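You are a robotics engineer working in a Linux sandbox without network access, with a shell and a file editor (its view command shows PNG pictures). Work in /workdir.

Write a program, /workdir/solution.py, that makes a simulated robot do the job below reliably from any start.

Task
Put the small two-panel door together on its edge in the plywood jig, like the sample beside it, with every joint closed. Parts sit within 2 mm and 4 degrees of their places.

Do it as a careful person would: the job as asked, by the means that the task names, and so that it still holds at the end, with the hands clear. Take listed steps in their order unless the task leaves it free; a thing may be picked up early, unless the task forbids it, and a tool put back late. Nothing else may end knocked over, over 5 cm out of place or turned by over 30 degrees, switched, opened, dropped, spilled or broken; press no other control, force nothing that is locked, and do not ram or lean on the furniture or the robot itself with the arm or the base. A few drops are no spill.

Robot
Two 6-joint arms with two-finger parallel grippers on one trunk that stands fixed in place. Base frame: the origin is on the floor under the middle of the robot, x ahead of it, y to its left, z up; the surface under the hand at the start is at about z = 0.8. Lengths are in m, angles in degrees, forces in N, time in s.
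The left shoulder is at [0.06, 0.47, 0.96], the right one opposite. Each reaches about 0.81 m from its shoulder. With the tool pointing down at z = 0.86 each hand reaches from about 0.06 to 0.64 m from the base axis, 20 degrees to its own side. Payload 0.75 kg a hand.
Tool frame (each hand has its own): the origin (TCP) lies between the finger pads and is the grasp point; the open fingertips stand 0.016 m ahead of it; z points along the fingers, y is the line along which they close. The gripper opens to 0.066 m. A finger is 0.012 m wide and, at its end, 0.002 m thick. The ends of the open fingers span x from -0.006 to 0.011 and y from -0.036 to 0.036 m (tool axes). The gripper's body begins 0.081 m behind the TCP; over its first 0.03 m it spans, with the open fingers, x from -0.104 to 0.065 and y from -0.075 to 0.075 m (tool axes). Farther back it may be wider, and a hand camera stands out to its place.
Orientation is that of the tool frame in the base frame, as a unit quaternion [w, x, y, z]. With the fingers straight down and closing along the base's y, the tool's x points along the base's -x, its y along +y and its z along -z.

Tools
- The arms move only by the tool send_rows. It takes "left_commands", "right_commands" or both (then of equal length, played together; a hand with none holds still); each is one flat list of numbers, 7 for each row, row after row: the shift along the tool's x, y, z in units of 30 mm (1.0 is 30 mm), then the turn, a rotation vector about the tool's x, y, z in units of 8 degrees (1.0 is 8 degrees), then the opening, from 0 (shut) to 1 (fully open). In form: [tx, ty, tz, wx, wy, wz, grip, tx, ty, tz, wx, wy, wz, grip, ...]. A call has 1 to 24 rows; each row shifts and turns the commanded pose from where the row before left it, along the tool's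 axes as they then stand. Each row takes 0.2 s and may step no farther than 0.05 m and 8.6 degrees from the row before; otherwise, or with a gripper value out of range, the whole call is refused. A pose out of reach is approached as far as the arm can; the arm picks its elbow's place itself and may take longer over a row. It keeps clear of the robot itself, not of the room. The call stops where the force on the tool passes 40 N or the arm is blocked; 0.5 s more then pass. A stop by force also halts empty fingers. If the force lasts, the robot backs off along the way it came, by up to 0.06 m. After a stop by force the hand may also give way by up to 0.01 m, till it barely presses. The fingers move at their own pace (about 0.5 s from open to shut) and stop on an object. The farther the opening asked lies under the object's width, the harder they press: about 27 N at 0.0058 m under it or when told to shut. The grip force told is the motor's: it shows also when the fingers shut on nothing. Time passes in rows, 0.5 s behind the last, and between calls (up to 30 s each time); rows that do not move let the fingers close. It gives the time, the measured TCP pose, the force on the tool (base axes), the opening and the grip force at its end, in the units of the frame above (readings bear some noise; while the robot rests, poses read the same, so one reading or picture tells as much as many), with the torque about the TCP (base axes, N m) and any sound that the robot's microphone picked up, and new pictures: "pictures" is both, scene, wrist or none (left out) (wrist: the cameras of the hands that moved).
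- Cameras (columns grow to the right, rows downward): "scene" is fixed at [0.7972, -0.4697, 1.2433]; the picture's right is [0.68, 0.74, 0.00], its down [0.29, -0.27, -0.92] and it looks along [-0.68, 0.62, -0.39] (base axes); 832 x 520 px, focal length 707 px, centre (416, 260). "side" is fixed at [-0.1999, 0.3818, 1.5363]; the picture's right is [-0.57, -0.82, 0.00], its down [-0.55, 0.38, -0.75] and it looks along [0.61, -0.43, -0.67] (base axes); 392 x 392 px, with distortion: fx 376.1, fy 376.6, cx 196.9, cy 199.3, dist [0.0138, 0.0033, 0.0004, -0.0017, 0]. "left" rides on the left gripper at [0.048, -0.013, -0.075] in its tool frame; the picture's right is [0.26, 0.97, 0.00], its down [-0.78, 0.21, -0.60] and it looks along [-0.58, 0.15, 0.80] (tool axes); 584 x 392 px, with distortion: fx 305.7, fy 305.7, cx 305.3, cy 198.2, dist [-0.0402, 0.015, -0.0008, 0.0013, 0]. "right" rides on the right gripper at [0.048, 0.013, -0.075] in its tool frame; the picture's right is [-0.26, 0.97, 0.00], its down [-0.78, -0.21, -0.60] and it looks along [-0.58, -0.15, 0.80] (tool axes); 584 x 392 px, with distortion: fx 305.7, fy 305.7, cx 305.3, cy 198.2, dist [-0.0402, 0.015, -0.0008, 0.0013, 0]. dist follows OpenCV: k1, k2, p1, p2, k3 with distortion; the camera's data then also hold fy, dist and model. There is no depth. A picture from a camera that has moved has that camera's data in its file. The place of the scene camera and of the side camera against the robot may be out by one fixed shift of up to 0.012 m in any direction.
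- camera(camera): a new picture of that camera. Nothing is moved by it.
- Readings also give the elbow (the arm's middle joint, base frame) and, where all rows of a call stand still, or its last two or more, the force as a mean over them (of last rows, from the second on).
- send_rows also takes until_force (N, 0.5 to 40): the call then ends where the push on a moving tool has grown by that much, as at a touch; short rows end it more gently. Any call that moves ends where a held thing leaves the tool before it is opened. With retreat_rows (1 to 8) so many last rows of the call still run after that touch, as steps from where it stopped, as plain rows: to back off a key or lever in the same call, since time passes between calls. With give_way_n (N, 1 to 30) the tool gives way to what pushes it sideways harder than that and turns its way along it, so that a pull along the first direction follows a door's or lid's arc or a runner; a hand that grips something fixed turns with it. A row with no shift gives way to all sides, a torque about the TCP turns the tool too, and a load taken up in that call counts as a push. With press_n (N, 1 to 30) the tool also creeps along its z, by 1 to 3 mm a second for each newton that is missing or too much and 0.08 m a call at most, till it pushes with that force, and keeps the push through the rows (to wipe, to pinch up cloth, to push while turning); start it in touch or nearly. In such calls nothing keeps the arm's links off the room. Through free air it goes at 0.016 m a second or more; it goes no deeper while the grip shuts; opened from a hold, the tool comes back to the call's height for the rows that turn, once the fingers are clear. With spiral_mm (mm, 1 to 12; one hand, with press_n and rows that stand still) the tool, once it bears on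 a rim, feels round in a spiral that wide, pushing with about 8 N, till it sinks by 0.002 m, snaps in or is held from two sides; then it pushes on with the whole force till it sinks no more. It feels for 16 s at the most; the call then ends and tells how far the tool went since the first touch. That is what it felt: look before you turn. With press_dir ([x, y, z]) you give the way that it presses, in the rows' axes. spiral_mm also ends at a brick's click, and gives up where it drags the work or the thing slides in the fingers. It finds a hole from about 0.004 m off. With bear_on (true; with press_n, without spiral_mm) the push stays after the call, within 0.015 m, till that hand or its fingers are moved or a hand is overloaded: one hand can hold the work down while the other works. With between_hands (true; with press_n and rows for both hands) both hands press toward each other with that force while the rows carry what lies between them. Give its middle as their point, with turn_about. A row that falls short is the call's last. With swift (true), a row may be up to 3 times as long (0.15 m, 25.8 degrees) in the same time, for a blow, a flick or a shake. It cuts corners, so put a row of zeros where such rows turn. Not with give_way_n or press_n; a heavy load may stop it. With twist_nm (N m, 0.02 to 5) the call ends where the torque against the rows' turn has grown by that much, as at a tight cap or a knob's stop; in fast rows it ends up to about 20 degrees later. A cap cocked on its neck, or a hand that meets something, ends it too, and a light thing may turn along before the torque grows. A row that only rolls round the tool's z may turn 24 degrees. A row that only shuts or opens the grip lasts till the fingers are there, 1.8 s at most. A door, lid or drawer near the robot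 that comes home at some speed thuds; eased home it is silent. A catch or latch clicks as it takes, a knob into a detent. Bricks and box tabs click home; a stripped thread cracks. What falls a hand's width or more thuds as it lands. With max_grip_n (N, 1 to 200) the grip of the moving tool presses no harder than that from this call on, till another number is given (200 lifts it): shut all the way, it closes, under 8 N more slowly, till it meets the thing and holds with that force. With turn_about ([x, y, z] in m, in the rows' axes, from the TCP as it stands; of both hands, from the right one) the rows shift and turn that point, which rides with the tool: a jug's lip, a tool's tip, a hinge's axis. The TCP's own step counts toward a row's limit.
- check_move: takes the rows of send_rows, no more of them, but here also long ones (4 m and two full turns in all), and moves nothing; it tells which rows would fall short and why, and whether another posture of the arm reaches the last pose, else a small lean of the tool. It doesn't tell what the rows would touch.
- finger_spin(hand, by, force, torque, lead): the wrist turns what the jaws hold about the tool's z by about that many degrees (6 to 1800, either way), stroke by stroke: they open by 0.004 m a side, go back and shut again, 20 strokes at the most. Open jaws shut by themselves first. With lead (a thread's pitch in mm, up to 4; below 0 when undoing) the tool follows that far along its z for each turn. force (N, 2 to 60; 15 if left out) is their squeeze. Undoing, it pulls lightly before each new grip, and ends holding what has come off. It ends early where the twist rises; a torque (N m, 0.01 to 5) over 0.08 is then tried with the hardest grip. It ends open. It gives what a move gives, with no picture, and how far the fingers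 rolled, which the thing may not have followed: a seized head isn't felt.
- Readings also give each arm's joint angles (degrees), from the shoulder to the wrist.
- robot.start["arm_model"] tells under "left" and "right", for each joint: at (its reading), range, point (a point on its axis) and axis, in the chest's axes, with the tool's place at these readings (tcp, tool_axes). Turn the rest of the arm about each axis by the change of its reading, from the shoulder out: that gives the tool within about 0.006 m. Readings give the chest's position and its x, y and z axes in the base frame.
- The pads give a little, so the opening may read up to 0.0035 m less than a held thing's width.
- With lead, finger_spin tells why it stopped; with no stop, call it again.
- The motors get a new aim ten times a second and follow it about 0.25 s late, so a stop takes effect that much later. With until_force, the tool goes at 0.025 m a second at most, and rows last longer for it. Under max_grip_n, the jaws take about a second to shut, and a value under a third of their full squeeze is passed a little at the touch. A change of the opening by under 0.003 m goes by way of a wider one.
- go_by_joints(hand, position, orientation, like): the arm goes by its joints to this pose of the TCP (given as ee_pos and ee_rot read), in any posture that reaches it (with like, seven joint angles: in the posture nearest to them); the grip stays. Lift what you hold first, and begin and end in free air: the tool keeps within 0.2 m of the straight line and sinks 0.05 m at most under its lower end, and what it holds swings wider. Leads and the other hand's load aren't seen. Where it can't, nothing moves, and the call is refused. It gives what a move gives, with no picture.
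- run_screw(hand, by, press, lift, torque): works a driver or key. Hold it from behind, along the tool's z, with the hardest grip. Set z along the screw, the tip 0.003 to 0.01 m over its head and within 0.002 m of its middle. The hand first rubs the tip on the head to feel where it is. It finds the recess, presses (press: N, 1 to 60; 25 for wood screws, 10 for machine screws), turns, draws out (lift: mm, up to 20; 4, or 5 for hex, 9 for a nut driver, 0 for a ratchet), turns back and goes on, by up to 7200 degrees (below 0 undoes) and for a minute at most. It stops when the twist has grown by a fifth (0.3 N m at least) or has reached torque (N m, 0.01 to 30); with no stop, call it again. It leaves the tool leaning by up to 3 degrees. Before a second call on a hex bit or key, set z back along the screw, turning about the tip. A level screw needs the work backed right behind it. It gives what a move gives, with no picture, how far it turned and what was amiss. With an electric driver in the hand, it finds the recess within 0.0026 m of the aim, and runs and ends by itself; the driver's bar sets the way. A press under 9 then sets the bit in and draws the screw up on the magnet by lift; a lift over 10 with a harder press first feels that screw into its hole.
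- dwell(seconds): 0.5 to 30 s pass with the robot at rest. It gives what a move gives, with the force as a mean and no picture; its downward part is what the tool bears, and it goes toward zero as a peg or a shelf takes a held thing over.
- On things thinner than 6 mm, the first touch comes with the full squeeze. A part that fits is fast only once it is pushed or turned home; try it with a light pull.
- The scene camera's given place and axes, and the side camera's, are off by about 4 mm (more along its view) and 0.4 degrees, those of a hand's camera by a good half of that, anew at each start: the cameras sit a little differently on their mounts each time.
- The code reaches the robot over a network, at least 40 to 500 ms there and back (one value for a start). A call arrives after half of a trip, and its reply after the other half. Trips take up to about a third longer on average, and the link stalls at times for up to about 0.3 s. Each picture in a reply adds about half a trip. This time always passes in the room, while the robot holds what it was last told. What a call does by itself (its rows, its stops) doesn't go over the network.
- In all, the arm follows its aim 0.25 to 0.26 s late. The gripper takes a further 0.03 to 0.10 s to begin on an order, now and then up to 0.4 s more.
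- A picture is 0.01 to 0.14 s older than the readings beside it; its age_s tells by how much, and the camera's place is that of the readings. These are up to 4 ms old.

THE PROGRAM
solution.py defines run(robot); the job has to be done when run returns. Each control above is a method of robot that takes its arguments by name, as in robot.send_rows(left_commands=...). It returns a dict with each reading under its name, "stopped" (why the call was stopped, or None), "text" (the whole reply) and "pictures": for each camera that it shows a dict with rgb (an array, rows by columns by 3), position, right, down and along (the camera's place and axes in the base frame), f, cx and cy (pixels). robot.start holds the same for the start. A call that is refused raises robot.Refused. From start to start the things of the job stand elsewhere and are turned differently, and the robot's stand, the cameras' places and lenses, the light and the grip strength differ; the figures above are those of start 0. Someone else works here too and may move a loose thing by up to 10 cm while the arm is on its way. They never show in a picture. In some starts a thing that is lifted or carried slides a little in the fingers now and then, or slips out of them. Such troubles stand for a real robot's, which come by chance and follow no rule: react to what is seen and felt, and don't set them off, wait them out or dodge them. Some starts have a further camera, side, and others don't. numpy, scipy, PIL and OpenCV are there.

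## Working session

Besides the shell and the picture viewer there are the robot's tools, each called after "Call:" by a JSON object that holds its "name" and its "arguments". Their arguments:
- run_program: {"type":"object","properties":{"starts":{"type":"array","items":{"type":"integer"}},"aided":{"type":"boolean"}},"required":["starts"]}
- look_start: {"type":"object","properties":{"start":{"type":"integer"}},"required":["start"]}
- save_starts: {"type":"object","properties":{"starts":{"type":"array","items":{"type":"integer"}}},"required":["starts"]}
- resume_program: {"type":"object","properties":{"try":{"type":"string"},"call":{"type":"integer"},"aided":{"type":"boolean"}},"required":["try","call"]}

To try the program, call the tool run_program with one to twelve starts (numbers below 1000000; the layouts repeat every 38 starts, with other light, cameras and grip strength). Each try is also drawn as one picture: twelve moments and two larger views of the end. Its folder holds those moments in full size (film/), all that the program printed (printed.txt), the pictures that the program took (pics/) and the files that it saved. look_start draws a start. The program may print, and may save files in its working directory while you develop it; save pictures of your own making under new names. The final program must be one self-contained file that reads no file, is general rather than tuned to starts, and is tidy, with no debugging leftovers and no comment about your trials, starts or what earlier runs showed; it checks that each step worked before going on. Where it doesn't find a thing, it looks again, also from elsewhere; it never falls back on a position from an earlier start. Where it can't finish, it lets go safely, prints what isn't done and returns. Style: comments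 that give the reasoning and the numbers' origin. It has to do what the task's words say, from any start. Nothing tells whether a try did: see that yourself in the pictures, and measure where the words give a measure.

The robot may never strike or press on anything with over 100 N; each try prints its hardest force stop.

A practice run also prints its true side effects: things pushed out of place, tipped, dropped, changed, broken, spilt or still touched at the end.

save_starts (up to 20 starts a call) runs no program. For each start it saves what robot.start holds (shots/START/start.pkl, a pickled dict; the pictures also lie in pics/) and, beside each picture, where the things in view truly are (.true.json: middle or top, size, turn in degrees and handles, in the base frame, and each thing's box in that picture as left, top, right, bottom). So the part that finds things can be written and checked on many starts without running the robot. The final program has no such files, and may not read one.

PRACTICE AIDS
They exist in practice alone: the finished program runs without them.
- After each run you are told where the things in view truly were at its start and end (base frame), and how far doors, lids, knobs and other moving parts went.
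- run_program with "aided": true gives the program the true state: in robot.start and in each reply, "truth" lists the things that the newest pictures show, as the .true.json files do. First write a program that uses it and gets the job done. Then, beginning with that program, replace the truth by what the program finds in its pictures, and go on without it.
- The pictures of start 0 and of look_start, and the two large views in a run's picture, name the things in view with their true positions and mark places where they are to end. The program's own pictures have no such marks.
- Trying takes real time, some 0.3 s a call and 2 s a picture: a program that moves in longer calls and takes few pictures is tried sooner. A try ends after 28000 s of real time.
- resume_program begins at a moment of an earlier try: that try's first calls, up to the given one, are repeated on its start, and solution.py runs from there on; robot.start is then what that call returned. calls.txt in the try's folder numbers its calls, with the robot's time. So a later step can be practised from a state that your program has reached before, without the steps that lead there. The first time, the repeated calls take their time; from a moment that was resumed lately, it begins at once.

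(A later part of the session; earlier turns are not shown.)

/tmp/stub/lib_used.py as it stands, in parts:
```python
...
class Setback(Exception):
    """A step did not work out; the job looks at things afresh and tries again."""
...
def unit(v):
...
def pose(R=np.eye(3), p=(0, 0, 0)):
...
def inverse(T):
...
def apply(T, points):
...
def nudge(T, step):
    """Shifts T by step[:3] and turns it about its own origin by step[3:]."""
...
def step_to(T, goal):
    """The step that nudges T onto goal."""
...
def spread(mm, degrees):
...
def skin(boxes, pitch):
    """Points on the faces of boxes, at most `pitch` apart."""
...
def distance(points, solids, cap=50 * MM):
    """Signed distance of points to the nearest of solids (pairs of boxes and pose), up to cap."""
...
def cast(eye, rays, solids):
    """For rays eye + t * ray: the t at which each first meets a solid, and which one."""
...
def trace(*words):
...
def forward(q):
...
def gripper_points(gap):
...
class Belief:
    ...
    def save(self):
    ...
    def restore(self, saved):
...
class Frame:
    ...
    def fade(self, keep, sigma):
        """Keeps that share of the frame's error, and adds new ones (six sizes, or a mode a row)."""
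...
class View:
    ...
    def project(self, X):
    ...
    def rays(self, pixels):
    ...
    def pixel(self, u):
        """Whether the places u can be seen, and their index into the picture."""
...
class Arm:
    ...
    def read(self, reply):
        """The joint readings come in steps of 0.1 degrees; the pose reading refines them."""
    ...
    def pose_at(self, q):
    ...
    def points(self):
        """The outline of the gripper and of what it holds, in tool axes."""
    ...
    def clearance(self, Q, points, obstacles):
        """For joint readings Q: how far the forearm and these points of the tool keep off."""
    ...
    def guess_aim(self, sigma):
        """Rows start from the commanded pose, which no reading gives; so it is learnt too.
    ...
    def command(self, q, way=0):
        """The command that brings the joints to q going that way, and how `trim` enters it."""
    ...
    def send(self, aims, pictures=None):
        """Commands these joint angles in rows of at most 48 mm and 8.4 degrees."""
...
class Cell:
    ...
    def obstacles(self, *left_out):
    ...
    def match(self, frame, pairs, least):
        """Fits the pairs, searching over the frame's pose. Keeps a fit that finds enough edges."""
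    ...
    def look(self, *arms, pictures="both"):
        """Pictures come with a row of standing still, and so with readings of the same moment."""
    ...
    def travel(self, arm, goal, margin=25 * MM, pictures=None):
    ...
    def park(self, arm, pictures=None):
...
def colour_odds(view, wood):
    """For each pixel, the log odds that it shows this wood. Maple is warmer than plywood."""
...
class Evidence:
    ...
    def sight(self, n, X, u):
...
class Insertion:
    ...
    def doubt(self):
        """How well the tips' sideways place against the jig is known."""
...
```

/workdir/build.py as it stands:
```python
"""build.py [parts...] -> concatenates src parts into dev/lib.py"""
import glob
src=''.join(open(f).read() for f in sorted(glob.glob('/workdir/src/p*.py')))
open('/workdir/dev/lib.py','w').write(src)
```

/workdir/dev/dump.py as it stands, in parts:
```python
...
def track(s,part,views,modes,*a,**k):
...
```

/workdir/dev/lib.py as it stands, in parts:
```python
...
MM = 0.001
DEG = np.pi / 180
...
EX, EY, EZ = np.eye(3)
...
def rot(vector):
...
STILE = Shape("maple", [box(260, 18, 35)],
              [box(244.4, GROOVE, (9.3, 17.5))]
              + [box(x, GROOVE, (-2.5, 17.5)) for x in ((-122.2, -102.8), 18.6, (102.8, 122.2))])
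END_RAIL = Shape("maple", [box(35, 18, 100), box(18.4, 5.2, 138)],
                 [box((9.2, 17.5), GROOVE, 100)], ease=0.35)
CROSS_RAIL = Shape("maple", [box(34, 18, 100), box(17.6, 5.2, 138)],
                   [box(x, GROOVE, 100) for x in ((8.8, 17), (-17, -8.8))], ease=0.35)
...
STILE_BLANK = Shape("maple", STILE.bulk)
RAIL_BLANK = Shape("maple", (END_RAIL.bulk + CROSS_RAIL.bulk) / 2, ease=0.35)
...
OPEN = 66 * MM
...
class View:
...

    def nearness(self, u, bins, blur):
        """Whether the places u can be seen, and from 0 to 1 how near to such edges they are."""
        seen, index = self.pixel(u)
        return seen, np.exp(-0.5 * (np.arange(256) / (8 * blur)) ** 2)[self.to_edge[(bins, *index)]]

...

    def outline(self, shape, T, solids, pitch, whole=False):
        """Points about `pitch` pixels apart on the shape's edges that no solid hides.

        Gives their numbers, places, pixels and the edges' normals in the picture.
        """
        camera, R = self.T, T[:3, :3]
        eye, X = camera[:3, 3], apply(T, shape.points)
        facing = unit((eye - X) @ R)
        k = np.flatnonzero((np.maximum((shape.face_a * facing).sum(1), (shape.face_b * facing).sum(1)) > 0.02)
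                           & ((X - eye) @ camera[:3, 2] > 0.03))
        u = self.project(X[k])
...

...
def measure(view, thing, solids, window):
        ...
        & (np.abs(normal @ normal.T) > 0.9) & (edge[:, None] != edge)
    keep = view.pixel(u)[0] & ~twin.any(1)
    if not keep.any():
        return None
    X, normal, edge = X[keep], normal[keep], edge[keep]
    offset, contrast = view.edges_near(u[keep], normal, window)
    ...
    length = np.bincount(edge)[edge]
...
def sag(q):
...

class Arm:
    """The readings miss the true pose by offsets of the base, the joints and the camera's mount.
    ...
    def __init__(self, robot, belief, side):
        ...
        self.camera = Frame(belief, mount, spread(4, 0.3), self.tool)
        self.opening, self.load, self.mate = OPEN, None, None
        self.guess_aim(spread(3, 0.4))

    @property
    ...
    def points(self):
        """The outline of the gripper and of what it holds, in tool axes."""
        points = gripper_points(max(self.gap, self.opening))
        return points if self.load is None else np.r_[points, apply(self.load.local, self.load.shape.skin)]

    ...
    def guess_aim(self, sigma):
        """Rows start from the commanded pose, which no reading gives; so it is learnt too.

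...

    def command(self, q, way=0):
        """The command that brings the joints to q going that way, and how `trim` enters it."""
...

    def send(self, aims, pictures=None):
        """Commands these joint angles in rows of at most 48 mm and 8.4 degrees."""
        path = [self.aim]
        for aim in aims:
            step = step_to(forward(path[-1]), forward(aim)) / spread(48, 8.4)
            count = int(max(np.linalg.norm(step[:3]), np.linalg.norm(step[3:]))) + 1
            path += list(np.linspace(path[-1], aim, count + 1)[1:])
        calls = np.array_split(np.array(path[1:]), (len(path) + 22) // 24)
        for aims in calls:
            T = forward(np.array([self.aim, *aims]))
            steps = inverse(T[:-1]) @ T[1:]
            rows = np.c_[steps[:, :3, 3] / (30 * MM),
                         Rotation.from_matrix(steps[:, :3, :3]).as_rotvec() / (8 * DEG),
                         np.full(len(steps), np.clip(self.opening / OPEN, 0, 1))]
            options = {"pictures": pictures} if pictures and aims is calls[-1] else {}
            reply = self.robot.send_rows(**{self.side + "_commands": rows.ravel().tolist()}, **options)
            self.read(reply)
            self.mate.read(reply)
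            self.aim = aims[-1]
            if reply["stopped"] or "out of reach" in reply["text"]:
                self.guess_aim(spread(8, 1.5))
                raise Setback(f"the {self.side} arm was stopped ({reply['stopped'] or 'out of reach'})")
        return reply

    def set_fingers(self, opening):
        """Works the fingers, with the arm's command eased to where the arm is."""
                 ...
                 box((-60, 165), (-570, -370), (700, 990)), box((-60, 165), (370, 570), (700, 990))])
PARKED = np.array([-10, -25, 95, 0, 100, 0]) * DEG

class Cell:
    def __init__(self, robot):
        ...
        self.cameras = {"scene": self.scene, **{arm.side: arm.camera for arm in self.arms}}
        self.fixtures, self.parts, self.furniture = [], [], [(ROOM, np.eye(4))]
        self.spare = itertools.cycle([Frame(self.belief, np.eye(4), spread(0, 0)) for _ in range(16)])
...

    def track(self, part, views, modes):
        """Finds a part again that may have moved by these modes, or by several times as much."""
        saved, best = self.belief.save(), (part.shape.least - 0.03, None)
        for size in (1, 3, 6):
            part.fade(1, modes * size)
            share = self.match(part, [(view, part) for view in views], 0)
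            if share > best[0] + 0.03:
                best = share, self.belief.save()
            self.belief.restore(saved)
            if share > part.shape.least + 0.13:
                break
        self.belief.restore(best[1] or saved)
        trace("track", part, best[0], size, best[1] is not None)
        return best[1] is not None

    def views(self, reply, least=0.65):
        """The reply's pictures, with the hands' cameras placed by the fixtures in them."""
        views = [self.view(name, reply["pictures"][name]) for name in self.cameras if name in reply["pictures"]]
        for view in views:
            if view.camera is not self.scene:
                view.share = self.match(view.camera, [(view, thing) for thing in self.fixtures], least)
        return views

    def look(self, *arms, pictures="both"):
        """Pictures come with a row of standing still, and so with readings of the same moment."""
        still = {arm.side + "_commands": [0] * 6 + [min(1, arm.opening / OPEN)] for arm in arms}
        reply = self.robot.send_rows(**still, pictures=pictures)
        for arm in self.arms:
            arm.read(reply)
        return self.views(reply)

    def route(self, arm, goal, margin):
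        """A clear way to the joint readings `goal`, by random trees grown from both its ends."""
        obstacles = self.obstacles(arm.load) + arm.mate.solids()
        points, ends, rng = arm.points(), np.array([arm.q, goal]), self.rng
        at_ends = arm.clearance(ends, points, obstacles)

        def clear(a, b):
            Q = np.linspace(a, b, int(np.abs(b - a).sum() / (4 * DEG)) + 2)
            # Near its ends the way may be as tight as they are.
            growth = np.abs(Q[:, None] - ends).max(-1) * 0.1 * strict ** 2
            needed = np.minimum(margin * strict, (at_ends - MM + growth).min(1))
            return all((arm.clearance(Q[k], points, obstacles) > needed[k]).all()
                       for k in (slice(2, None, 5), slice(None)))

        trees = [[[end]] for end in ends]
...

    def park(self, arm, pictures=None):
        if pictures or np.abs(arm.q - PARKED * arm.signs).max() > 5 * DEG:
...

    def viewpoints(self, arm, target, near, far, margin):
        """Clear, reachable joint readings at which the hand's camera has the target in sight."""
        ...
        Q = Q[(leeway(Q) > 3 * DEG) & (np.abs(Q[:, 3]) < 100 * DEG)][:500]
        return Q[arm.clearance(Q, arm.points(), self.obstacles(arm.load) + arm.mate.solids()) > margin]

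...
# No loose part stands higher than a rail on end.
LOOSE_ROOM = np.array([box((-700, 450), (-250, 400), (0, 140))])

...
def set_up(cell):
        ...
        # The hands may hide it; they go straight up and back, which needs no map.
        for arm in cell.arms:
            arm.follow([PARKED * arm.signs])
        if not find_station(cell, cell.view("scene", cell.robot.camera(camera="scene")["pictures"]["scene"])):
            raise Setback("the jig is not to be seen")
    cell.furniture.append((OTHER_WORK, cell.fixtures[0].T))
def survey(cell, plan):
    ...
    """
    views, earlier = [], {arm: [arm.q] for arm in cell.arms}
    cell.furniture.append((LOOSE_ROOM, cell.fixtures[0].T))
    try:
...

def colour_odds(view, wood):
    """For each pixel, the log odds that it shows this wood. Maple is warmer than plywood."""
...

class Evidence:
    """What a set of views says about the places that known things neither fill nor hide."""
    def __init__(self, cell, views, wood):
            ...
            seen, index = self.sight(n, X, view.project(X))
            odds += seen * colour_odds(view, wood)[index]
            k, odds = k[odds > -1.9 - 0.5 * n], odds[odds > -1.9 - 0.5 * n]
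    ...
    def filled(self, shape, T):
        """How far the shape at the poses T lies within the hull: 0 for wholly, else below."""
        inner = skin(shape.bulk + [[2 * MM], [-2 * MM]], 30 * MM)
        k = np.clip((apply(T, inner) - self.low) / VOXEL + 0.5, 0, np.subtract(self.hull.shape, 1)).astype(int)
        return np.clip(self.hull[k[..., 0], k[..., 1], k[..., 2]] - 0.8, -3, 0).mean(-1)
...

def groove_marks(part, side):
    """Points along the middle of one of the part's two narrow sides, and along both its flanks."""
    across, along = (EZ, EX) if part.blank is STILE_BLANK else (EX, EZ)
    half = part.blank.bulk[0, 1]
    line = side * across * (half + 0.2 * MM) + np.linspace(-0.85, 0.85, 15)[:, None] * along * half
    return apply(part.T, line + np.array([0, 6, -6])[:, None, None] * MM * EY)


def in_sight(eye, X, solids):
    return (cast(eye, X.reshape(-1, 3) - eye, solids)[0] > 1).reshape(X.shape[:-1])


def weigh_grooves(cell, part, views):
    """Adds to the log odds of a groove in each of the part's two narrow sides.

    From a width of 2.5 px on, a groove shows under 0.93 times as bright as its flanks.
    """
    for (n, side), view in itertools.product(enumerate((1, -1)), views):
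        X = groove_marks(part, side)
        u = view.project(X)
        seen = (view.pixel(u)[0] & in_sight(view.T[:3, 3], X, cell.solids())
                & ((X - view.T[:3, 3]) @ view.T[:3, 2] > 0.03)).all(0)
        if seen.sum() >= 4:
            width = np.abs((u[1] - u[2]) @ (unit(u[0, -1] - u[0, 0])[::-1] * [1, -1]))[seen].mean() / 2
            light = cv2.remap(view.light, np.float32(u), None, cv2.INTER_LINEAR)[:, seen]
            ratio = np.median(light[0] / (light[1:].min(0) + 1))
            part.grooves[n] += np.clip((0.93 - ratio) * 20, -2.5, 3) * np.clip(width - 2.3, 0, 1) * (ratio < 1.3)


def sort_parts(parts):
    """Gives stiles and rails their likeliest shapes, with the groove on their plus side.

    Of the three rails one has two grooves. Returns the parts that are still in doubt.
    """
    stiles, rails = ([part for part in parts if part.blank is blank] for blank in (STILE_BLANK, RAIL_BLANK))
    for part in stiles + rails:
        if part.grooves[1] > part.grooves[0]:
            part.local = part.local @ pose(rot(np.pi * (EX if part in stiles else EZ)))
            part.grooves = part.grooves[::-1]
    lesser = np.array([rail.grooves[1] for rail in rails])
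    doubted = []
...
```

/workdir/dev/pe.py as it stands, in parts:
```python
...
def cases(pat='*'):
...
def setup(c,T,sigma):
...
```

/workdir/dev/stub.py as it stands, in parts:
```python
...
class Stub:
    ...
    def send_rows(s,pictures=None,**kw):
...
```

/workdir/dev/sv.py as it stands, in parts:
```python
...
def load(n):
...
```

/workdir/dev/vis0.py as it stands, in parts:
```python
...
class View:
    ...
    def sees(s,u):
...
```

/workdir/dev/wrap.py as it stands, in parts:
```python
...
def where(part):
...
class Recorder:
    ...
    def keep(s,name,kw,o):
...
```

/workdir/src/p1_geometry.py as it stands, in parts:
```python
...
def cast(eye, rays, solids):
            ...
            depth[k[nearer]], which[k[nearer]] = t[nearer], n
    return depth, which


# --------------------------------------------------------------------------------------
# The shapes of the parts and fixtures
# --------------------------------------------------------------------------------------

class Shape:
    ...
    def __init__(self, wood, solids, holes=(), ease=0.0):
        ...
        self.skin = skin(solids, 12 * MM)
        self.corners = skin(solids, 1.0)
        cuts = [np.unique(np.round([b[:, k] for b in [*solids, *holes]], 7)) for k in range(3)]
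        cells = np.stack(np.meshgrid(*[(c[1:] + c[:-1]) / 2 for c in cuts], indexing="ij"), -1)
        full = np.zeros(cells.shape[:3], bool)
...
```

```bash
cd /workdir; git init -q 2>/dev/null; printf 'runs\nshots\nv\n__pycache__\nstart0\n*.pkl\n' > .gitignore; git add -A >/dev/null 2>&1; git -c user.name=a -c user.email=a@b commit -qm "first real job" ; cat > ed.py <<'E'
def sub(f,*pairs):
    f='/workdir/src/'+[n for n in __import__('os').listdir('/workdir/src') if n.startswith(f)][0]; s=open(f).read()
    for a,b in zip(pairs[::2],pairs[1::2]):
        if isinstance(a,tuple):
            assert s.count(a[0])==1,(a[0],s.count(a[0])); i=s.index(a[0]); j=s.index(a[1],i) if a[1] else len(s); s=s[:i]+b+s[j:]
        else:
            assert s.count(a)==1,(a,s.count(a)); s=s.replace(a,b)
    open(f,'w').write(s)
E
python - <<'E'
from ed import sub
sub('p1','''        self.corners = skin(solids, 1.0)
''','''        self.corners = skin(solids, 1.0)
        self.core = skin(self.bulk + [[2 * MM], [-2 * MM]], 30 * MM)
''','''    return depth, which

''','''    return depth, which


def in_sight(eye, X, solids):
    return (cast(eye, X.reshape(-1, 3) - eye, solids)[0] > 1).reshape(X.shape[:-1])

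''')
sub('p3','''    keep = view.pixel(u)[0] & ~twin.any(1)
    if not keep.any():
        return None
''','''    keep, eye = view.pixel(u)[0], view.T[:3, 3]
    if keep.any() and thing.shape.wood == "walnut":
        # Inner edges of dark wood are too faint to blur its outline, and too round from nearby.
        outer = np.any([cast(eye, view.rays(u + beside), [thing.solid])[1] < 0 for beside in (normal, -normal)], 0)
        twin &= outer | ~outer[:, None]
        keep &= np.linalg.norm(X - eye, axis=1) > np.where(outer, 0.07, 0.12)
    keep &= ~twin.any(1)
    if not keep.any():
        return None
''','''    def nearness(self, u, bins, blur):''','''    def colour_odds(self, wood):
        """For each pixel, the log odds that it shows this wood. Maple is warmer than plywood."""
        if wood == "maple":
            odds = (self.warmth - 0.62) * 8
        else:
            odds = np.minimum((self.warmth - 0.2) * 8, (0.6 * self.bench_light - self.light) / 15)
        return cv2.dilate(np.clip(odds, -2, 0.5), np.ones((3, 3)))

    def nearness(self, u, bins, blur):''','''    def outline(self, shape, T, solids, pitch, whole=False):''','''    def sees(self, X, solids):
        """Which of the points X are in the picture and hidden by neither solids nor robot."""
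        eye = self.T[:3, 3]
        return self.pixel(self.project(X))[0] & ((X - eye) @ self.T[:3, 2] > 0.03) & in_sight(eye, X, solids)

    def outline(self, shape, T, solids, pitch, whole=False):''')
sub('p7',('def colour_odds(','class Evidence'),'','colour_odds(view, wood)[index]','view.colour_odds(wood)[index]',
'''        inner = skin(shape.bulk + [[2 * MM], [-2 * MM]], 30 * MM)
        k = np.clip((apply(T, inner) - self.low)''','''        k = np.clip((apply(T, shape.core) - self.low)''',
('def groove_marks(',None),'''def groove_marks(part, side):
    """Points along the middle of one of the part's two narrow sides, and along both its flanks."""
    across, along = (EZ, EX) if part.blank is STILE_BLANK else (EX, EZ)
    half = part.blank.bulk[0, 1]
    line = side * across * (half + 0.2 * MM) + np.linspace(-0.85, 0.85, 15)[:, None] * along * half
    return line + np.array([0, 6, -6])[:, None, None] * MM * EY


def weigh_grooves(cell, part, views):
    """Adds to the log odds of a groove in each of the part's two narrow sides.

    From a width of 2.5 px on, a groove shows under 0.93 times as bright as its flanks.
    In the shade of a narrow gap it doesn't, so a side that faces something tells little.
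    """
    for (n, side), view in itertools.product(enumerate((1, -1)), views):
        X = apply(part.T, groove_marks(part, side))
        u, seen = view.project(X), view.sees(X, cell.solids()).all(0)
        if seen.sum() >= 4:
            width = np.abs((u[1] - u[2]) @ (unit(u[0, -1] - u[0, 0])[::-1] * [1, -1]))[seen].mean() / 2
            light = cv2.remap(view.light, np.float32(u), None, cv2.INTER_LINEAR)[:, seen]
            ratio = np.median(light[0] / (light[1:].min(0) + 1))
            before = X[0, seen] + unit(X[0].mean(0) - part.T[:3, 3]) * 10 * MM
            room = (distance(before, cell.obstacles(part)[1:]) > 5 * MM).mean()
            trace("groove", part, side, view.name, width, ratio, room, seen.sum())
            part.grooves[n] += np.clip((0.93 - ratio) * 20, -0.5 - 2 * room, 3) \\
                * np.clip(width - 2.3, 0, 1) * (ratio < 1.3)


def sort_parts(parts):
    """Gives stiles and rails their likeliest shapes, with the groove on their plus side.

    Of the three rails one has two grooves. Returns the parts that are still in doubt.
    """
    stiles, rails = ([part for part in parts if part.blank is blank] for blank in (STILE_BLANK, RAIL_BLANK))
    for part in stiles + rails:
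        if part.grooves[1] > part.grooves[0]:
            part.local = part.local @ pose(rot(np.pi * (EX if part in stiles else EZ)))
            part.grooves = part.grooves[::-1]
    rails.sort(key=lambda rail: -rail.grooves[1])
    for part in stiles + rails:
        part.shape = STILE if part in stiles else CROSS_RAIL if part is rails[0] else END_RAIL
    plain = rails[0].grooves[1] > 2.4 and rails[1].grooves[1] < 1
    return [part for part in stiles + rails if (part in rails and not plain)
            or (part.shape is not CROSS_RAIL and np.ptp(part.grooves) < 2.4)]
''')
sub('p4','''        self.opening, self.load, self.mate = OPEN, None, None
        self.guess_aim(spread(3, 0.4))
''','''        self.opening = self.opened = self.width = OPEN
        self.load = self.mate = None
        # The commanded pose's error, each joint's bias, and factors on its sag and friction.
        self.trim = np.zeros(24)
        self.doubt = np.diag(np.r_[np.zeros(6), np.full(6, 0.1 * DEG), np.full(12, 0.25)] ** 2)
        self.guess_aim(spread(3, 0.4))
''',('''        """Rows start from the commanded pose, which no''','    def command('),'''        """Rows start from the commanded pose, which no reading gives; so it is learnt too."""
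        self.aim, self.anchor = self.q - 0.7 * sag(self.q), forward(self.q)[:3, 3]
        self.trim[:6] = self.doubt[:6] = self.doubt[:, :6] = 0
        self.doubt[:6, :6] = np.diag(sigma ** 2)

''','''        points = gripper_points(max(self.gap, self.opening))
''','''        points = gripper_points(self.gap)
''',('    def send(self','    def set_fingers'),'''    def send(self, aims, pictures=None):
        """Commands these joint angles. Fingers that are to open wider do so only at the end."""
        path = np.array([row for a, b in zip([self.aim, *aims], aims) for row in rows_between(a, b)])
        openings = np.full(len(path), min(self.opened, self.opening))
        openings[-3:] = self.opening
        for k in np.array_split(np.arange(len(path)), (len(path) + 23) // 24):
            T = forward(np.array([self.aim, *path[k]]))
            steps = inverse(T[:-1]) @ T[1:]
            rows = np.c_[steps[:, :3, 3] / (30 * MM),
                         Rotation.from_matrix(steps[:, :3, :3]).as_rotvec() / (8 * DEG),
                         np.clip(openings[k] / OPEN, 0, 1)]
            options = {"pictures": pictures} if pictures and k[-1] == len(path) - 1 else {}
            try:
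                reply = self.robot.send_rows(**{self.side + "_commands": rows.ravel().tolist()}, **options)
            except self.robot.Refused as refusal:
                raise Setback(f"a move of the {self.side} arm was refused ({refusal})") from refusal
            self.read(reply)
            self.mate.read(reply)
            self.aim, self.opened = path[k[-1]], openings[k[-1]]
            if reply["stopped"] or "out of reach" in reply["text"]:
                self.guess_aim(spread(8, 1.5))
                raise Setback(f"the {self.side} arm was stopped ({reply['stopped'] or 'out of reach'})")
        return reply

''','''class Arm:''','''def rows_between(a, b):
    """Joint angles from a to b in rows of at most 48 mm and 8.4 degrees."""
    step = (step_to(forward(a), forward(b)) / spread(48, 8.4)).reshape(2, 3)
    if np.linalg.norm(step, axis=1).max() < 1:
        return [b]
    return rows_between(a, (a + b) / 2) + rows_between((a + b) / 2, b)


class Arm:''')
sub('p5',('    def track(self','    def look('),'''    def track(self, part, views, modes):
        """Finds a part again that may have moved by these modes, or by several times as much."""
        dark = part.shape.wood == "walnut"
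        # A wider search has to do clearly better, and a panel seen edge-on is no ground for it.
        lead = 0.08 if dark else 0.03
        facing = max(abs(unit(view.T[:3, 3] - part.T[:3, 3]) @ part.T[:3, 1]) for view in views)
        saved, best = self.belief.save(), (part.shape.least - lead, None)
        for size in (1,) if dark and facing < 0.45 else (1, 3, 6):
            part.fade(1, modes * size)
            share = self.match(part, [(view, part) for view in views], 0)
            if share > best[0] + lead:
                best, chosen = (share, self.belief.save()), size
            self.belief.restore(saved)
            if best[1] and best[0] > 0.83:
                break
        self.belief.restore(best[1] or saved)
        trace("track", part, best[0], best[1] and chosen, self.coloured(part, views))
        return best[1] is not None

    def coloured(self, part, views):
        """The share of the part's place that has its wood's colour; all if little is in sight."""
        X, others = apply(part.T, part.shape.core), [thing.solid for thing in self.fixtures + self.parts if thing is not part]
        odds = np.concatenate([view.colour_odds(part.shape.wood)[view.pixel(view.project(X))[1]][view.sees(X, others)]
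                               for view in views])
        return np.mean(odds > -0.7) if len(odds) > 8 else 1.0

    def confirm(self, part, views, modes):
        """Whether the part is still there: by its edges, or where those are unclear by its colour."""
        return self.track(part, views, modes) or self.coloured(part, views) > 0.85

    def views(self, reply, least=0.65):
        """The reply's pictures, with the hands' cameras placed by the fixtures in them."""
        views = [self.view(name, reply["pictures"][name]) for name in self.cameras if name in reply["pictures"]]
        for view in views:
            if view.camera is not self.scene:
                self.match(view.camera, [(view, thing) for thing in self.fixtures], least)
        return views

''','''min(1, arm.opening / OPEN)''','''min(1, arm.opened / OPEN)''',
'''            needed = np.minimum(margin * strict, (at_ends - MM + growth).min(1))
''','''            needed = np.minimum(margin * strict, (at_ends - MM + growth).min(1))
            if arm.load and over_bench(Q).min() < min(40 * MM, *over_bench(ends) - 5 * MM):
                return False
''','''        def clear(a, b):''','''        def over_bench(Q):
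            return (arm.pose_at(Q) @ arm.load.local)[:, 0, 3] - BENCH_EDGE

        def clear(a, b):''',
('    def park(self','    def viewpoints'),'''    def park(self, arm):
        if np.abs(arm.q - PARKED * arm.signs).max() > 5 * DEG:
            arm.opening = 0 if arm.load else OPEN
            self.travel(arm, PARKED * arm.signs)

''','''        return Q[arm.clearance(Q, arm.points(), self.obstacles(arm.load) + arm.mate.solids()) > margin]''',
'''        return Q[arm.clearance(Q, gripper_points(OPEN), self.obstacles() + arm.mate.solids()) > margin]''',
'''PARKED = ''','''BENCH_EDGE = 0.2
PARKED = ''',
'''        self.fixtures, self.parts, self.furniture''','''        self.fixtures, self.parts, self.furniture''')
sub('p6','''    views, earlier = [], {arm: [arm.q] for arm in cell.arms}
''','''    for arm in cell.arms:
        cell.park(arm)
    views, earlier = [], {arm: [arm.q] for arm in cell.arms}
''','''(-250, 400), (0, 140))''','''(-250, 400), (-300, 140))''')
E
python build.py; cat > dev/pe2.py <<'E'
from pe import *
rng=np.random.default_rng(0); lib.trace=lambda *a:out.append(a)
for c in cases():
    if c['truth'] is None or c['tilt']>1: continue
    res=[]
    for sz in (1,4):
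        st=np.r_[rng.normal()*sz*MM,0,rng.normal()*sz*MM,0,rng.normal()*sz*1.2*DEG,0]
        b,V,p,solids=setup(c,c['truth']@nudge(np.eye(4),st),spread(.3,.3)); cell=Cell.__new__(Cell); cell.belief=b; cell.rng=rng; cell.solids=solids; cell.coloured=lambda *a:0
        R=np.kron(np.eye(2),c['truth'][:3,:3]); modes=np.diag(np.array([1,.3,1,.7,2,.7])*spread(1,1))@R.T
        out=[]; ok=cell.track(p,V,modes); e=R.T@step_to(c['truth'],p.T)*U; sd=np.sqrt(np.diag(R.T@b.P[p.span,p.span]@R))*U
        res.append('%s -> %.2f %s e %s sd %s'%((st*U)[[0,2,4]].round(0),out[0][2],out[0][3],e[[0,1,2,4]].round(1),sd[[0,2,4]].round(1)))
    print(c['run'][-1],c['n'],'H' if c['held'] else ' ',''.join('s' if v.name=='scene' else 'o' if v.own else 'w' for v in V)[:4],' | '.join(res))
E
cd dev; timeout 550 python pe2.py | sed 's/  */ /g'
```

```text
1 15 wwww [ 0. -0. 1.] -> 0.79 1 e [-0.8 -0.2 0. -0. ] sd [0.3 0.3 0.2] | [1. 0. 3.] -> 0.78 1 e [-0.7 -0.2 0.1 -0. ] sd [0.3 0.3 0.2]
1 15 wwww [ 1. -2. 0.] -> 0.89 1 e [-0.7 0.1 -0.9 -0.1] sd [0.3 0.4 0.3] | [ 1. -4. -5.] -> 0.88 1 e [-0.5 0.2 -1.6 -0.6] sd [0.4 0.5 0.3]
1 73 sw [0. 1. 1.] -> 0.82 1 e [ 0.3 -0.3 1.5 -1.2] sd [0.7 0.4 0.5] | [-1. 4. 0.] -> 0.73 1 e [-0.9 -0.3 2.7 0.3] sd [0.7 0.5 0.6]
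1 76 H so [ 0. -0. 0.] -> 0.85 1 e [-0.1 -0.2 0.3 -0.7] sd [0.9 0.5 0.5] | [-1. 0. -8.] -> 0.84 3 e [-0. -0.2 0.6 -1.2] sd [1.5 0.5 0.6]
1 77 H so [1. 0. 2.] -> 0.88 1 e [ 0.4 -0.2 1. 0.2] sd [0.8 0.4 0.3] | [-4. -2. -2.] -> 0.87 1 e [-2.8 -0.3 0.5 0.1] sd [0.8 0.4 0.4]
1 98 H so [1. 0. 0.] -> 0.90 1 e [ 0.9 0.2 1.3 -0.7] sd [0.8 0.5 0.6] | [ 4. -7. 6.] -> 0.93 6 e [ 1.5 0.5 1.5 -0.7] sd [1.3 0.5 0.5]
1 100 sw [ 2. 1. -1.] -> 0.94 1 e [ 2.1 -0. 1.4 -0.2] sd [0.8 0.4 0.4] | [-5. -2. 5.] -> 0.92 3 e [-0.6 0.6 1.1 -1.3] sd [1.3 0.6 0.5]
1 102 sw [-2. 0. 2.] -> 0.82 1 e [-1.9 -0. 0.9 -0.5] sd [0.7 0.4 0.5] | [-1. 5. 1.] -> 0.86 1 e [-1.1 -0.1 2.8 0. ] sd [0.7 0.4 0.7]
1 106 H so [ 1. -0. 1.] -> 0.96 1 e [ 1. -0.9 -0.3 1.2] sd [0.9 0.5 0.5] | [6. 2. 6.] -> 0.87 1 e [ 5.3 -0.5 2.5 2.9] sd [0.9 0.5 0.6]
1 107 H so [-1. -1. -0.] -> 0.80 1 e [-0.7 -0.2 -0.1 -0.7] sd [0.8 0.4 0.3] | [-4. 1. 2.] -> 0.85 6 e [-1.4 -1.8 -0.7 0.2] sd [1.1 0.4 0.3]
1 118 H so [ 1. -1. -0.] -> 0.93 3 e [ 1.4 -1. 0.2 0.2] sd [1.1 0.5 0.5] | [ 2. -2. 8.] -> 0.94 3 e [2.1 1. 0.6 0. ] sd [1.1 0.5 0.5]
1 120 sw [ 0. 0. -1.] -> 0.84 1 e [ 0.2 0.1 1.1 -0.8] sd [0.8 0.5 0.4] | [ 2. 1. -3.] -> 0.93 1 e [ 2.3 0. 1.7 -0.9] sd [0.8 0.5 0.4]
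2 14 wwww [ 1. -1. -0.] -> 0.81 1 e [-0.4 -0.4 -0.5 -0.4] sd [0.3 0.3 0.2] | [ 2. 1. -1.] -> 0.82 1 e [-0.2 -0.4 0.1 -0.3] sd [0.3 0.3 0.2]
2 14 wwww [ 0. -1. -0.] -> 0.73 1 e [ 0.8 -0.3 -1.1 -1.4] sd [0.4 0.4 0.4] | [1. 6. 3.] -> 0.77 1 e [-0.5 -0.4 3.5 1.5] sd [0.4 0.5 0.5]
2 80 sw [-0. 2. 1.] -> 0.87 1 e [-1.9 -0.1 3.7 -1. ] sd [0.7 0.4 1.1] | [-0. 6. -3.] -> 0.86 1 e [-0.6 -0.1 4.7 -3.2] sd [0.7 0.4 1.1]
2 84 H so [-2. 0. 1.] -> 0.77 1 e [-2. -0.6 1. -1.8] sd [0.8 0.9 1.4] | [ 5. -1. 5.] -> 0.61 1 e [ 4.3 -0.2 -1.6 2.2] sd [0.9 0.9 1.3]
2 101 H swo [-1. 1. 3.] -> 0.95 1 e [-0.9 0.1 0.1 -0.3] sd [0.3 0.4 0.2] | [-3. -2. 5.] -> 0.93 1 e [-1.2 0.2 -0.1 -0.3] sd [0.3 0.4 0.2]
2 103 sw [-1. 1. 1.] -> 0.83 1 e [-0.7 0.1 -0.4 2.2] sd [0.5 0.4 0.7] | [ 8. -1. -2.] -> 0.71 1 e [ 5.4 0.2 -0.1 -0.8] sd [0.6 0.6 0.8]
2 107 sw [ 0. -0. -1.] -> 0.81 1 e [-0.4 -0.4 0.3 -0.2] sd [0.9 0.5 1. ] | [ 2. -3. -4.] -> 0.79 1 e [ 2.1 -0.2 -0.9 -1.7] sd [1. 0.6 1.1]
2 110 H so [-1. 1. -1.] -> 0.96 1 e [-0.9 -0.3 0.6 -2.4] sd [1. 1. 1.6] | [ 1. -1. -7.] -> 0.81 1 e [ 0.9 -0.2 0.1 -5.7] sd [1. 0.8 1.6]
2 132 H swo [-0. 1. 1.] -> 0.80 1 e [-0.1 0.2 0.3 -0.2] sd [0.3 0.4 0.3] | [ 2. 4. -5.] -> 0.80 3 e [-0.1 0.4 0.2 -0.2] sd [0.4 0.4 0.3]
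2 134 sw [-1. -0. -0.] -> 0.80 1 e [-1.1 -0.1 -0.3 0.9] sd [0.8 0.5 0.9] | [5. 1. 6.] -> 0.66 1 e [4.4 0. 1.5 3.4] sd [0.9 0.6 1.2]
3 16 wwww [-2. -0. 0.] -> 0.84 1 e [-0.4 -0.3 0. -0.1] sd [0.3 0.3 0.2] | [ 3. -1. 0.] -> 0.85 1 e [ 0. -0.3 -0.2 -0.3] sd [0.3 0.3 0.2]
3 16 wwww [-0. 0. 1.] -> 0.79 1 e [-0.3 -0.2 -0.2 -0.2] sd [0.3 0.3 0.2] | [ 4. -3. -3.] -> 0.79 1 e [-0. -0.2 -0.7 -0.5] sd [0.3 0.3 0.2]
3 78 sw [ 0. -0. 0.] -> 0.92 1 e [-1.5 -0.2 -0.2 0.4] sd [0.3 0.8 0.6] | [ 5. 4. -4.] -> 0.77 1 e [ 5.1 0.2 2.9 -3.6] sd [0.9 0.9 1.6]
3 81 H so [-0. 0. 1.] -> 0.87 1 e [-0.1 -0.1 0.4 0.7] sd [1. 1. 1.7] | [-1. -2. -0.] -> 0.47 None e [-0.7 -0. -1.6 -0.5] sd [0.3 0.3 0.3]
3 82 H so [-1. 1. -3.] -> 0.79 1 e [-1.1 0. 0.5 -1.4] sd [0.9 0.8 1.1] | [-6. -8. 5.] -> 0.47 None e [-6.3 -0. -8.2 4.5] sd [0.3 0.3 0.3]
3 85 H swo [ 1. -1. 0.] -> 0.77 3 e [-0.3 -1.1 1.2 -0.2] sd [0.3 0.3 0.2] | [-3. -5. -4.] -> 0.81 3 e [-0.8 1.8 -0.2 -1.8] sd [0.3 0.3 0.2]
3 96 H swo [0. 2. 0.] -> 0.85 1 e [-0.6 -0.3 0.7 0.8] sd [0.4 0.4 0.4] | [ 5. -5. 1.] -> 0.78 6 e [ 5.1 -1.5 1.2 1.1] sd [0.5 0.5 0.4]
3 98 sw [ 0. -0. 0.] -> 0.81 1 e [ 0.4 -0.1 -0.5 0.8] sd [1. 0.8 1.1] | [-2. -3. 6.] -> 0.85 1 e [-1.6 -0.2 -2.7 2.9] sd [0.5 0.7 0.8]
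3 101 sw [-1. 0. -2.] -> 0.84 1 e [-0.4 -0.3 0.6 -0.2] sd [0.8 0.5 0.8] | [ 6. -3. 3.] -> 0.79 1 e [ 5.5 -0.5 -0.7 1.8] sd [0.8 0.6 1.6]
3 104 H so [-0. -1. -0.] -> 0.90 1 e [-0.1 0.1 -0.3 -0.5] sd [1. 0.6 0.9] | [-6. -4. 1.] -> 0.94 1 e [-5.4 -0.1 -4.8 0.1] sd [1. 0.9 1. ]
3 106 H so [ 1. -2. -1.] -> 0.85 1 e [ 1.2 0.2 -0.6 -0.8] sd [0.9 0.8 0.9] | [-4. -3. -1.] -> 0.73 1 e [-3.8 0.1 -4.5 -1.2] sd [1. 0.9 1.3]
3 109 H sow [-3. -1. -2.] -> 0.87 1 e [-0.1 -0.4 -0.7 -0.2] sd [0.3 0.3 0.2] | [ 0. -0. 1.] -> 0.88 1 e [ 0.2 -0.6 0.8 -0.1] sd [0.3 0.3 0.2]
3 119 H sow [ 0. 1. -2.] -> 0.92 1 e [ 0.7 0.1 -0.3 -0.1] sd [0.4 0.6 0.5] | [-1. -2. -5.] -> 0.99 1 e [ 0.4 -0. -1.3 -0.1] sd [0.4 0.6 0.5]
3 121 sw [-0. -0. -3.] -> 0.83 1 e [-0.2 0.3 -0.4 -2.4] sd [1. 0.9 1.1] | [-6. -3. -2.] -> 0.80 1 e [-5.1 0.1 -1.9 -1.1] sd [1. 0.9 1.1]
4 15 wwww [ 2. 2. -0.] -> 0.79 1 e [-0.4 -0.1 0.2 -0.3] sd [0.3 0.3 0.2] | [-5. 0. 3.] -> 0.82 1 e [-1.5 -0.1 0.1 0.4] sd [0.3 0.3 0.2]
4 15 wwww [-0. 1. 1.] -> 0.80 1 e [ 0.2 -0.1 0.4 -0.8] sd [0.3 0.4 0.3] | [-2. -3. 6.] -> 0.74 1 e [-1.4 -0.4 -2.9 2.4] sd [0.3 0.4 0.3]
4 34 wwww [-2. 1. -1.] -> 0.86 1 e [-0.2 -0.4 0.6 0.1] sd [0.3 0.4 0.2] | [ 1. 3. 11.] -> 0.83 1 e [-0.3 -0.5 1. 0.5] sd [0.3 0.4 0.2]
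4 34 wwww [-1. -3. 0.] -> 0.83 1 e [-0.3 -0.1 -0.9 -0.7] sd [0.3 0.5 0.2] | [ -0. 4. -12.] -> 0.80 3 e [-0.7 -0.5 0.5 0. ] sd [0.3 0.6 0.2]
4 109 sw [0. 1. 2.] -> 0.85 1 e [-0.9 -0.3 0.2 0.9] sd [0.4 0.7 0.3] | [-5. -2. 3.] -> 0.85 1 e [-1.5 -0.3 -1.2 1.3] sd [0.3 0.7 0.3]
4 113 H so [-0. -1. -0.] -> 0.87 1 e [-0.3 0. -0.7 -0. ] sd [0.8 0.9 1. ] | [-6. 4. 2.] -> 0.94 1 e [-4.1 -0.3 2.7 -1.6] sd [0.7 0.9 1. ]
4 115 H so [-2. 2. 1.] -> 0.84 1 e [-1.3 -0.2 1.5 0.7] sd [0.7 0.8 0.7] | [-6. -3. 3.] -> 0.73 1 e [-5.8 -0.5 -1.7 1. ] sd [1. 0.9 0.9]
4 118 H swo [ 2. -0. -1.] -> 0.87 1 e [0.1 0.4 0.4 0.9] sd [0.3 0.3 0.1] | [-0. 3. 5.] -> 0.87 1 e [-0.1 0.4 0.7 0.9] sd [0.3 0.3 0.1]
4 131 H swo [-2. 0. 0.] -> 1.00 1 e [ 0.1 -0. -1. -0.1] sd [0.4 0.3 0.2] | [-3. 4. -3.] -> 0.92 3 e [-4.6 -0.2 -1. -0. ] sd [0.4 0.4 0.3]
4 133 sw [-1. -0. -2.] -> 0.99 1 e [-0.6 -0.5 -0.3 0.3] sd [0.4 0.7 0.3] | [-3. -6. 6.] -> 0.92 1 e [-0.2 -0.7 -3.8 5.8] sd [0.4 0.7 0.9]
4 136 sw [ 1. 0. -0.] -> 0.82 1 e [ 0.6 0.1 -0.1 -0.6] sd [0.9 0.5 1.1] | [1. 6. 9.] -> 0.72 1 e [1. 0.1 5.1 9.3] sd [1. 0.6 1. ]
4 139 H so [-2. 0. -2.] -> 0.77 1 e [-2.4 -0.4 -0.2 -1.2] sd [1. 0.8 1.3] | [ 2. 2. -6.] -> 0.47 None e [ 1.7 0. 1.9 -6.1] sd [0.3 0.3 0.3]
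7 14 wwww [ 1. 1. -0.] -> 0.79 1 e [-0.4 -0.3 0.2 -0.3] sd [0.4 0.3 0.2] | [ 6. -6. -1.] -> 0.79 3 e [-0.9 -0.2 -1.2 -0.3] sd [0.4 0.4 0.3]
7 14 wwww [-0. -0. 0.] -> 0.82 1 e [-0.8 -0.4 -0. -0.1] sd [0.3 0.4 0.2] | [0. 1. 5.] -> 0.82 1 e [-0.8 -0.3 0.2 -0. ] sd [0.3 0.5 0.2]
7 192 wwww [-0. -0. 2.] -> 0.85 1 e [-0.9 -0.1 -0.3 0.1] sd [0.3 0.3 0.2] | [-0. 1. 2.] -> 0.85 1 e [-0.9 -0.1 -0.2 0.1] sd [0.3 0.3 0.2]
7 192 wwww [-0. -0. -1.] -> 0.86 1 e [-0.6 -0.4 0.1 -0.1] sd [0.3 0.3 0.2] | [-5. 1. 2.] -> 0.85 1 e [-1.1 -0.4 0.2 0.2] sd [0.3 0.3 0.2]
7 258 sw [-1. -1. -3.] -> 0.77 1 e [-2. -0.2 0.2 -0.4] sd [0.9 0.6 1.1] | [-0. 2. 1.] -> 0.80 1 e [-0.2 -0.1 1.3 0.4] sd [0.9 0.6 1.2]
7 261 H so [ 0. 0. -1.] -> 0.73 1 e [ 0. 0.4 1.3 -1.5] sd [1. 0.7 1.3] | [-1. 3. 5.] -> 0.91 1 e [-0.7 0.2 2.4 1.7] sd [1. 0.7 1.4]
7 263 H so [-1. 1. 1.] -> 0.91 1 e [-0.6 -0.1 1.2 1.8] sd [1. 0.8 1.4] | [-1. -5. -8.] -> 0.86 1 e [-0.8 0.6 -4.4 -7.3] sd [1. 0.9 1.5]
7 266 H sow [-0. 0. -1.] -> 0.80 1 e [-0.5 -0.2 0.7 -0.1] sd [0.3 0.3 0.2] | [-2. 8. -6.] -> 0.76 6 e [-1.7 -0.2 0.9 -1.4] sd [0.3 0.3 0.3]
7 289 H sow [-0. 2. 1.] -> 0.78 1 e [ 0.2 0.4 1.8 -2.4] sd [0.5 0.4 0.3] | [ 2. -1. -12.] -> 0.75 3 e [ 2. -0.6 2.8 -10.6] sd [1.7 1.7 1.9]
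7 291 sw [ 1. -1. -0.] -> 0.94 1 e [0.5 0.1 0.4 0.9] sd [0.8 0.5 1.7] | [ 3. -1. -6.] -> 0.70 1 e [ 3.3 -0. -0.7 -4.8] sd [1. 0.9 1.6]
7 294 sw [-2. 2. 1.] -> 0.89 1 e [-2.8 -0.1 0.9 -0.1] sd [0.7 0.4 0.4] | [-2. 3. -6.] -> 0.80 1 e [-2.7 -0.1 4.5 -5.7] sd [0.8 0.3 0.3]
7 297 H so [0. 0. 0.] -> 0.93 1 e [ 0. -0.1 0.6 0.1] sd [1. 0.9 1.7] | [ 5. 0. -1.] -> 0.94 1 e [ 5. -0.2 0.3 -0.5] sd [1. 1. 1.7]
7 314 sw [ 0. 1. -1.] -> 0.76 1 e [-0.1 -0.2 1.7 -1.1] sd [1. 0.5 0.7] | [-3. 5. -1.] -> 0.92 1 e [-2.2 -0. 4.7 -0.9] sd [1. 0.4 0.6]
7 336 wwww [ 1. -2. 0.] -> 0.74 1 e [ 1.1 -0.8 0.2 0.4] sd [0.2 0.2 0.2] | [2. 2. 3.] -> 0.74 6 e [-0.6 -0.5 0.3 0.6] sd [0.2 0.2 0.2]
7 336 wwww [-1. -1. 2.] -> 0.78 1 e [1.1 0.4 0.2 0. ] sd [0.2 0.2 0.1] | [ 1. -1. 6.] -> 0.77 1 e [ 1.2 0.4 0.2 -0. ] sd [0.2 0.2 0.1]bash: git: command not found
```

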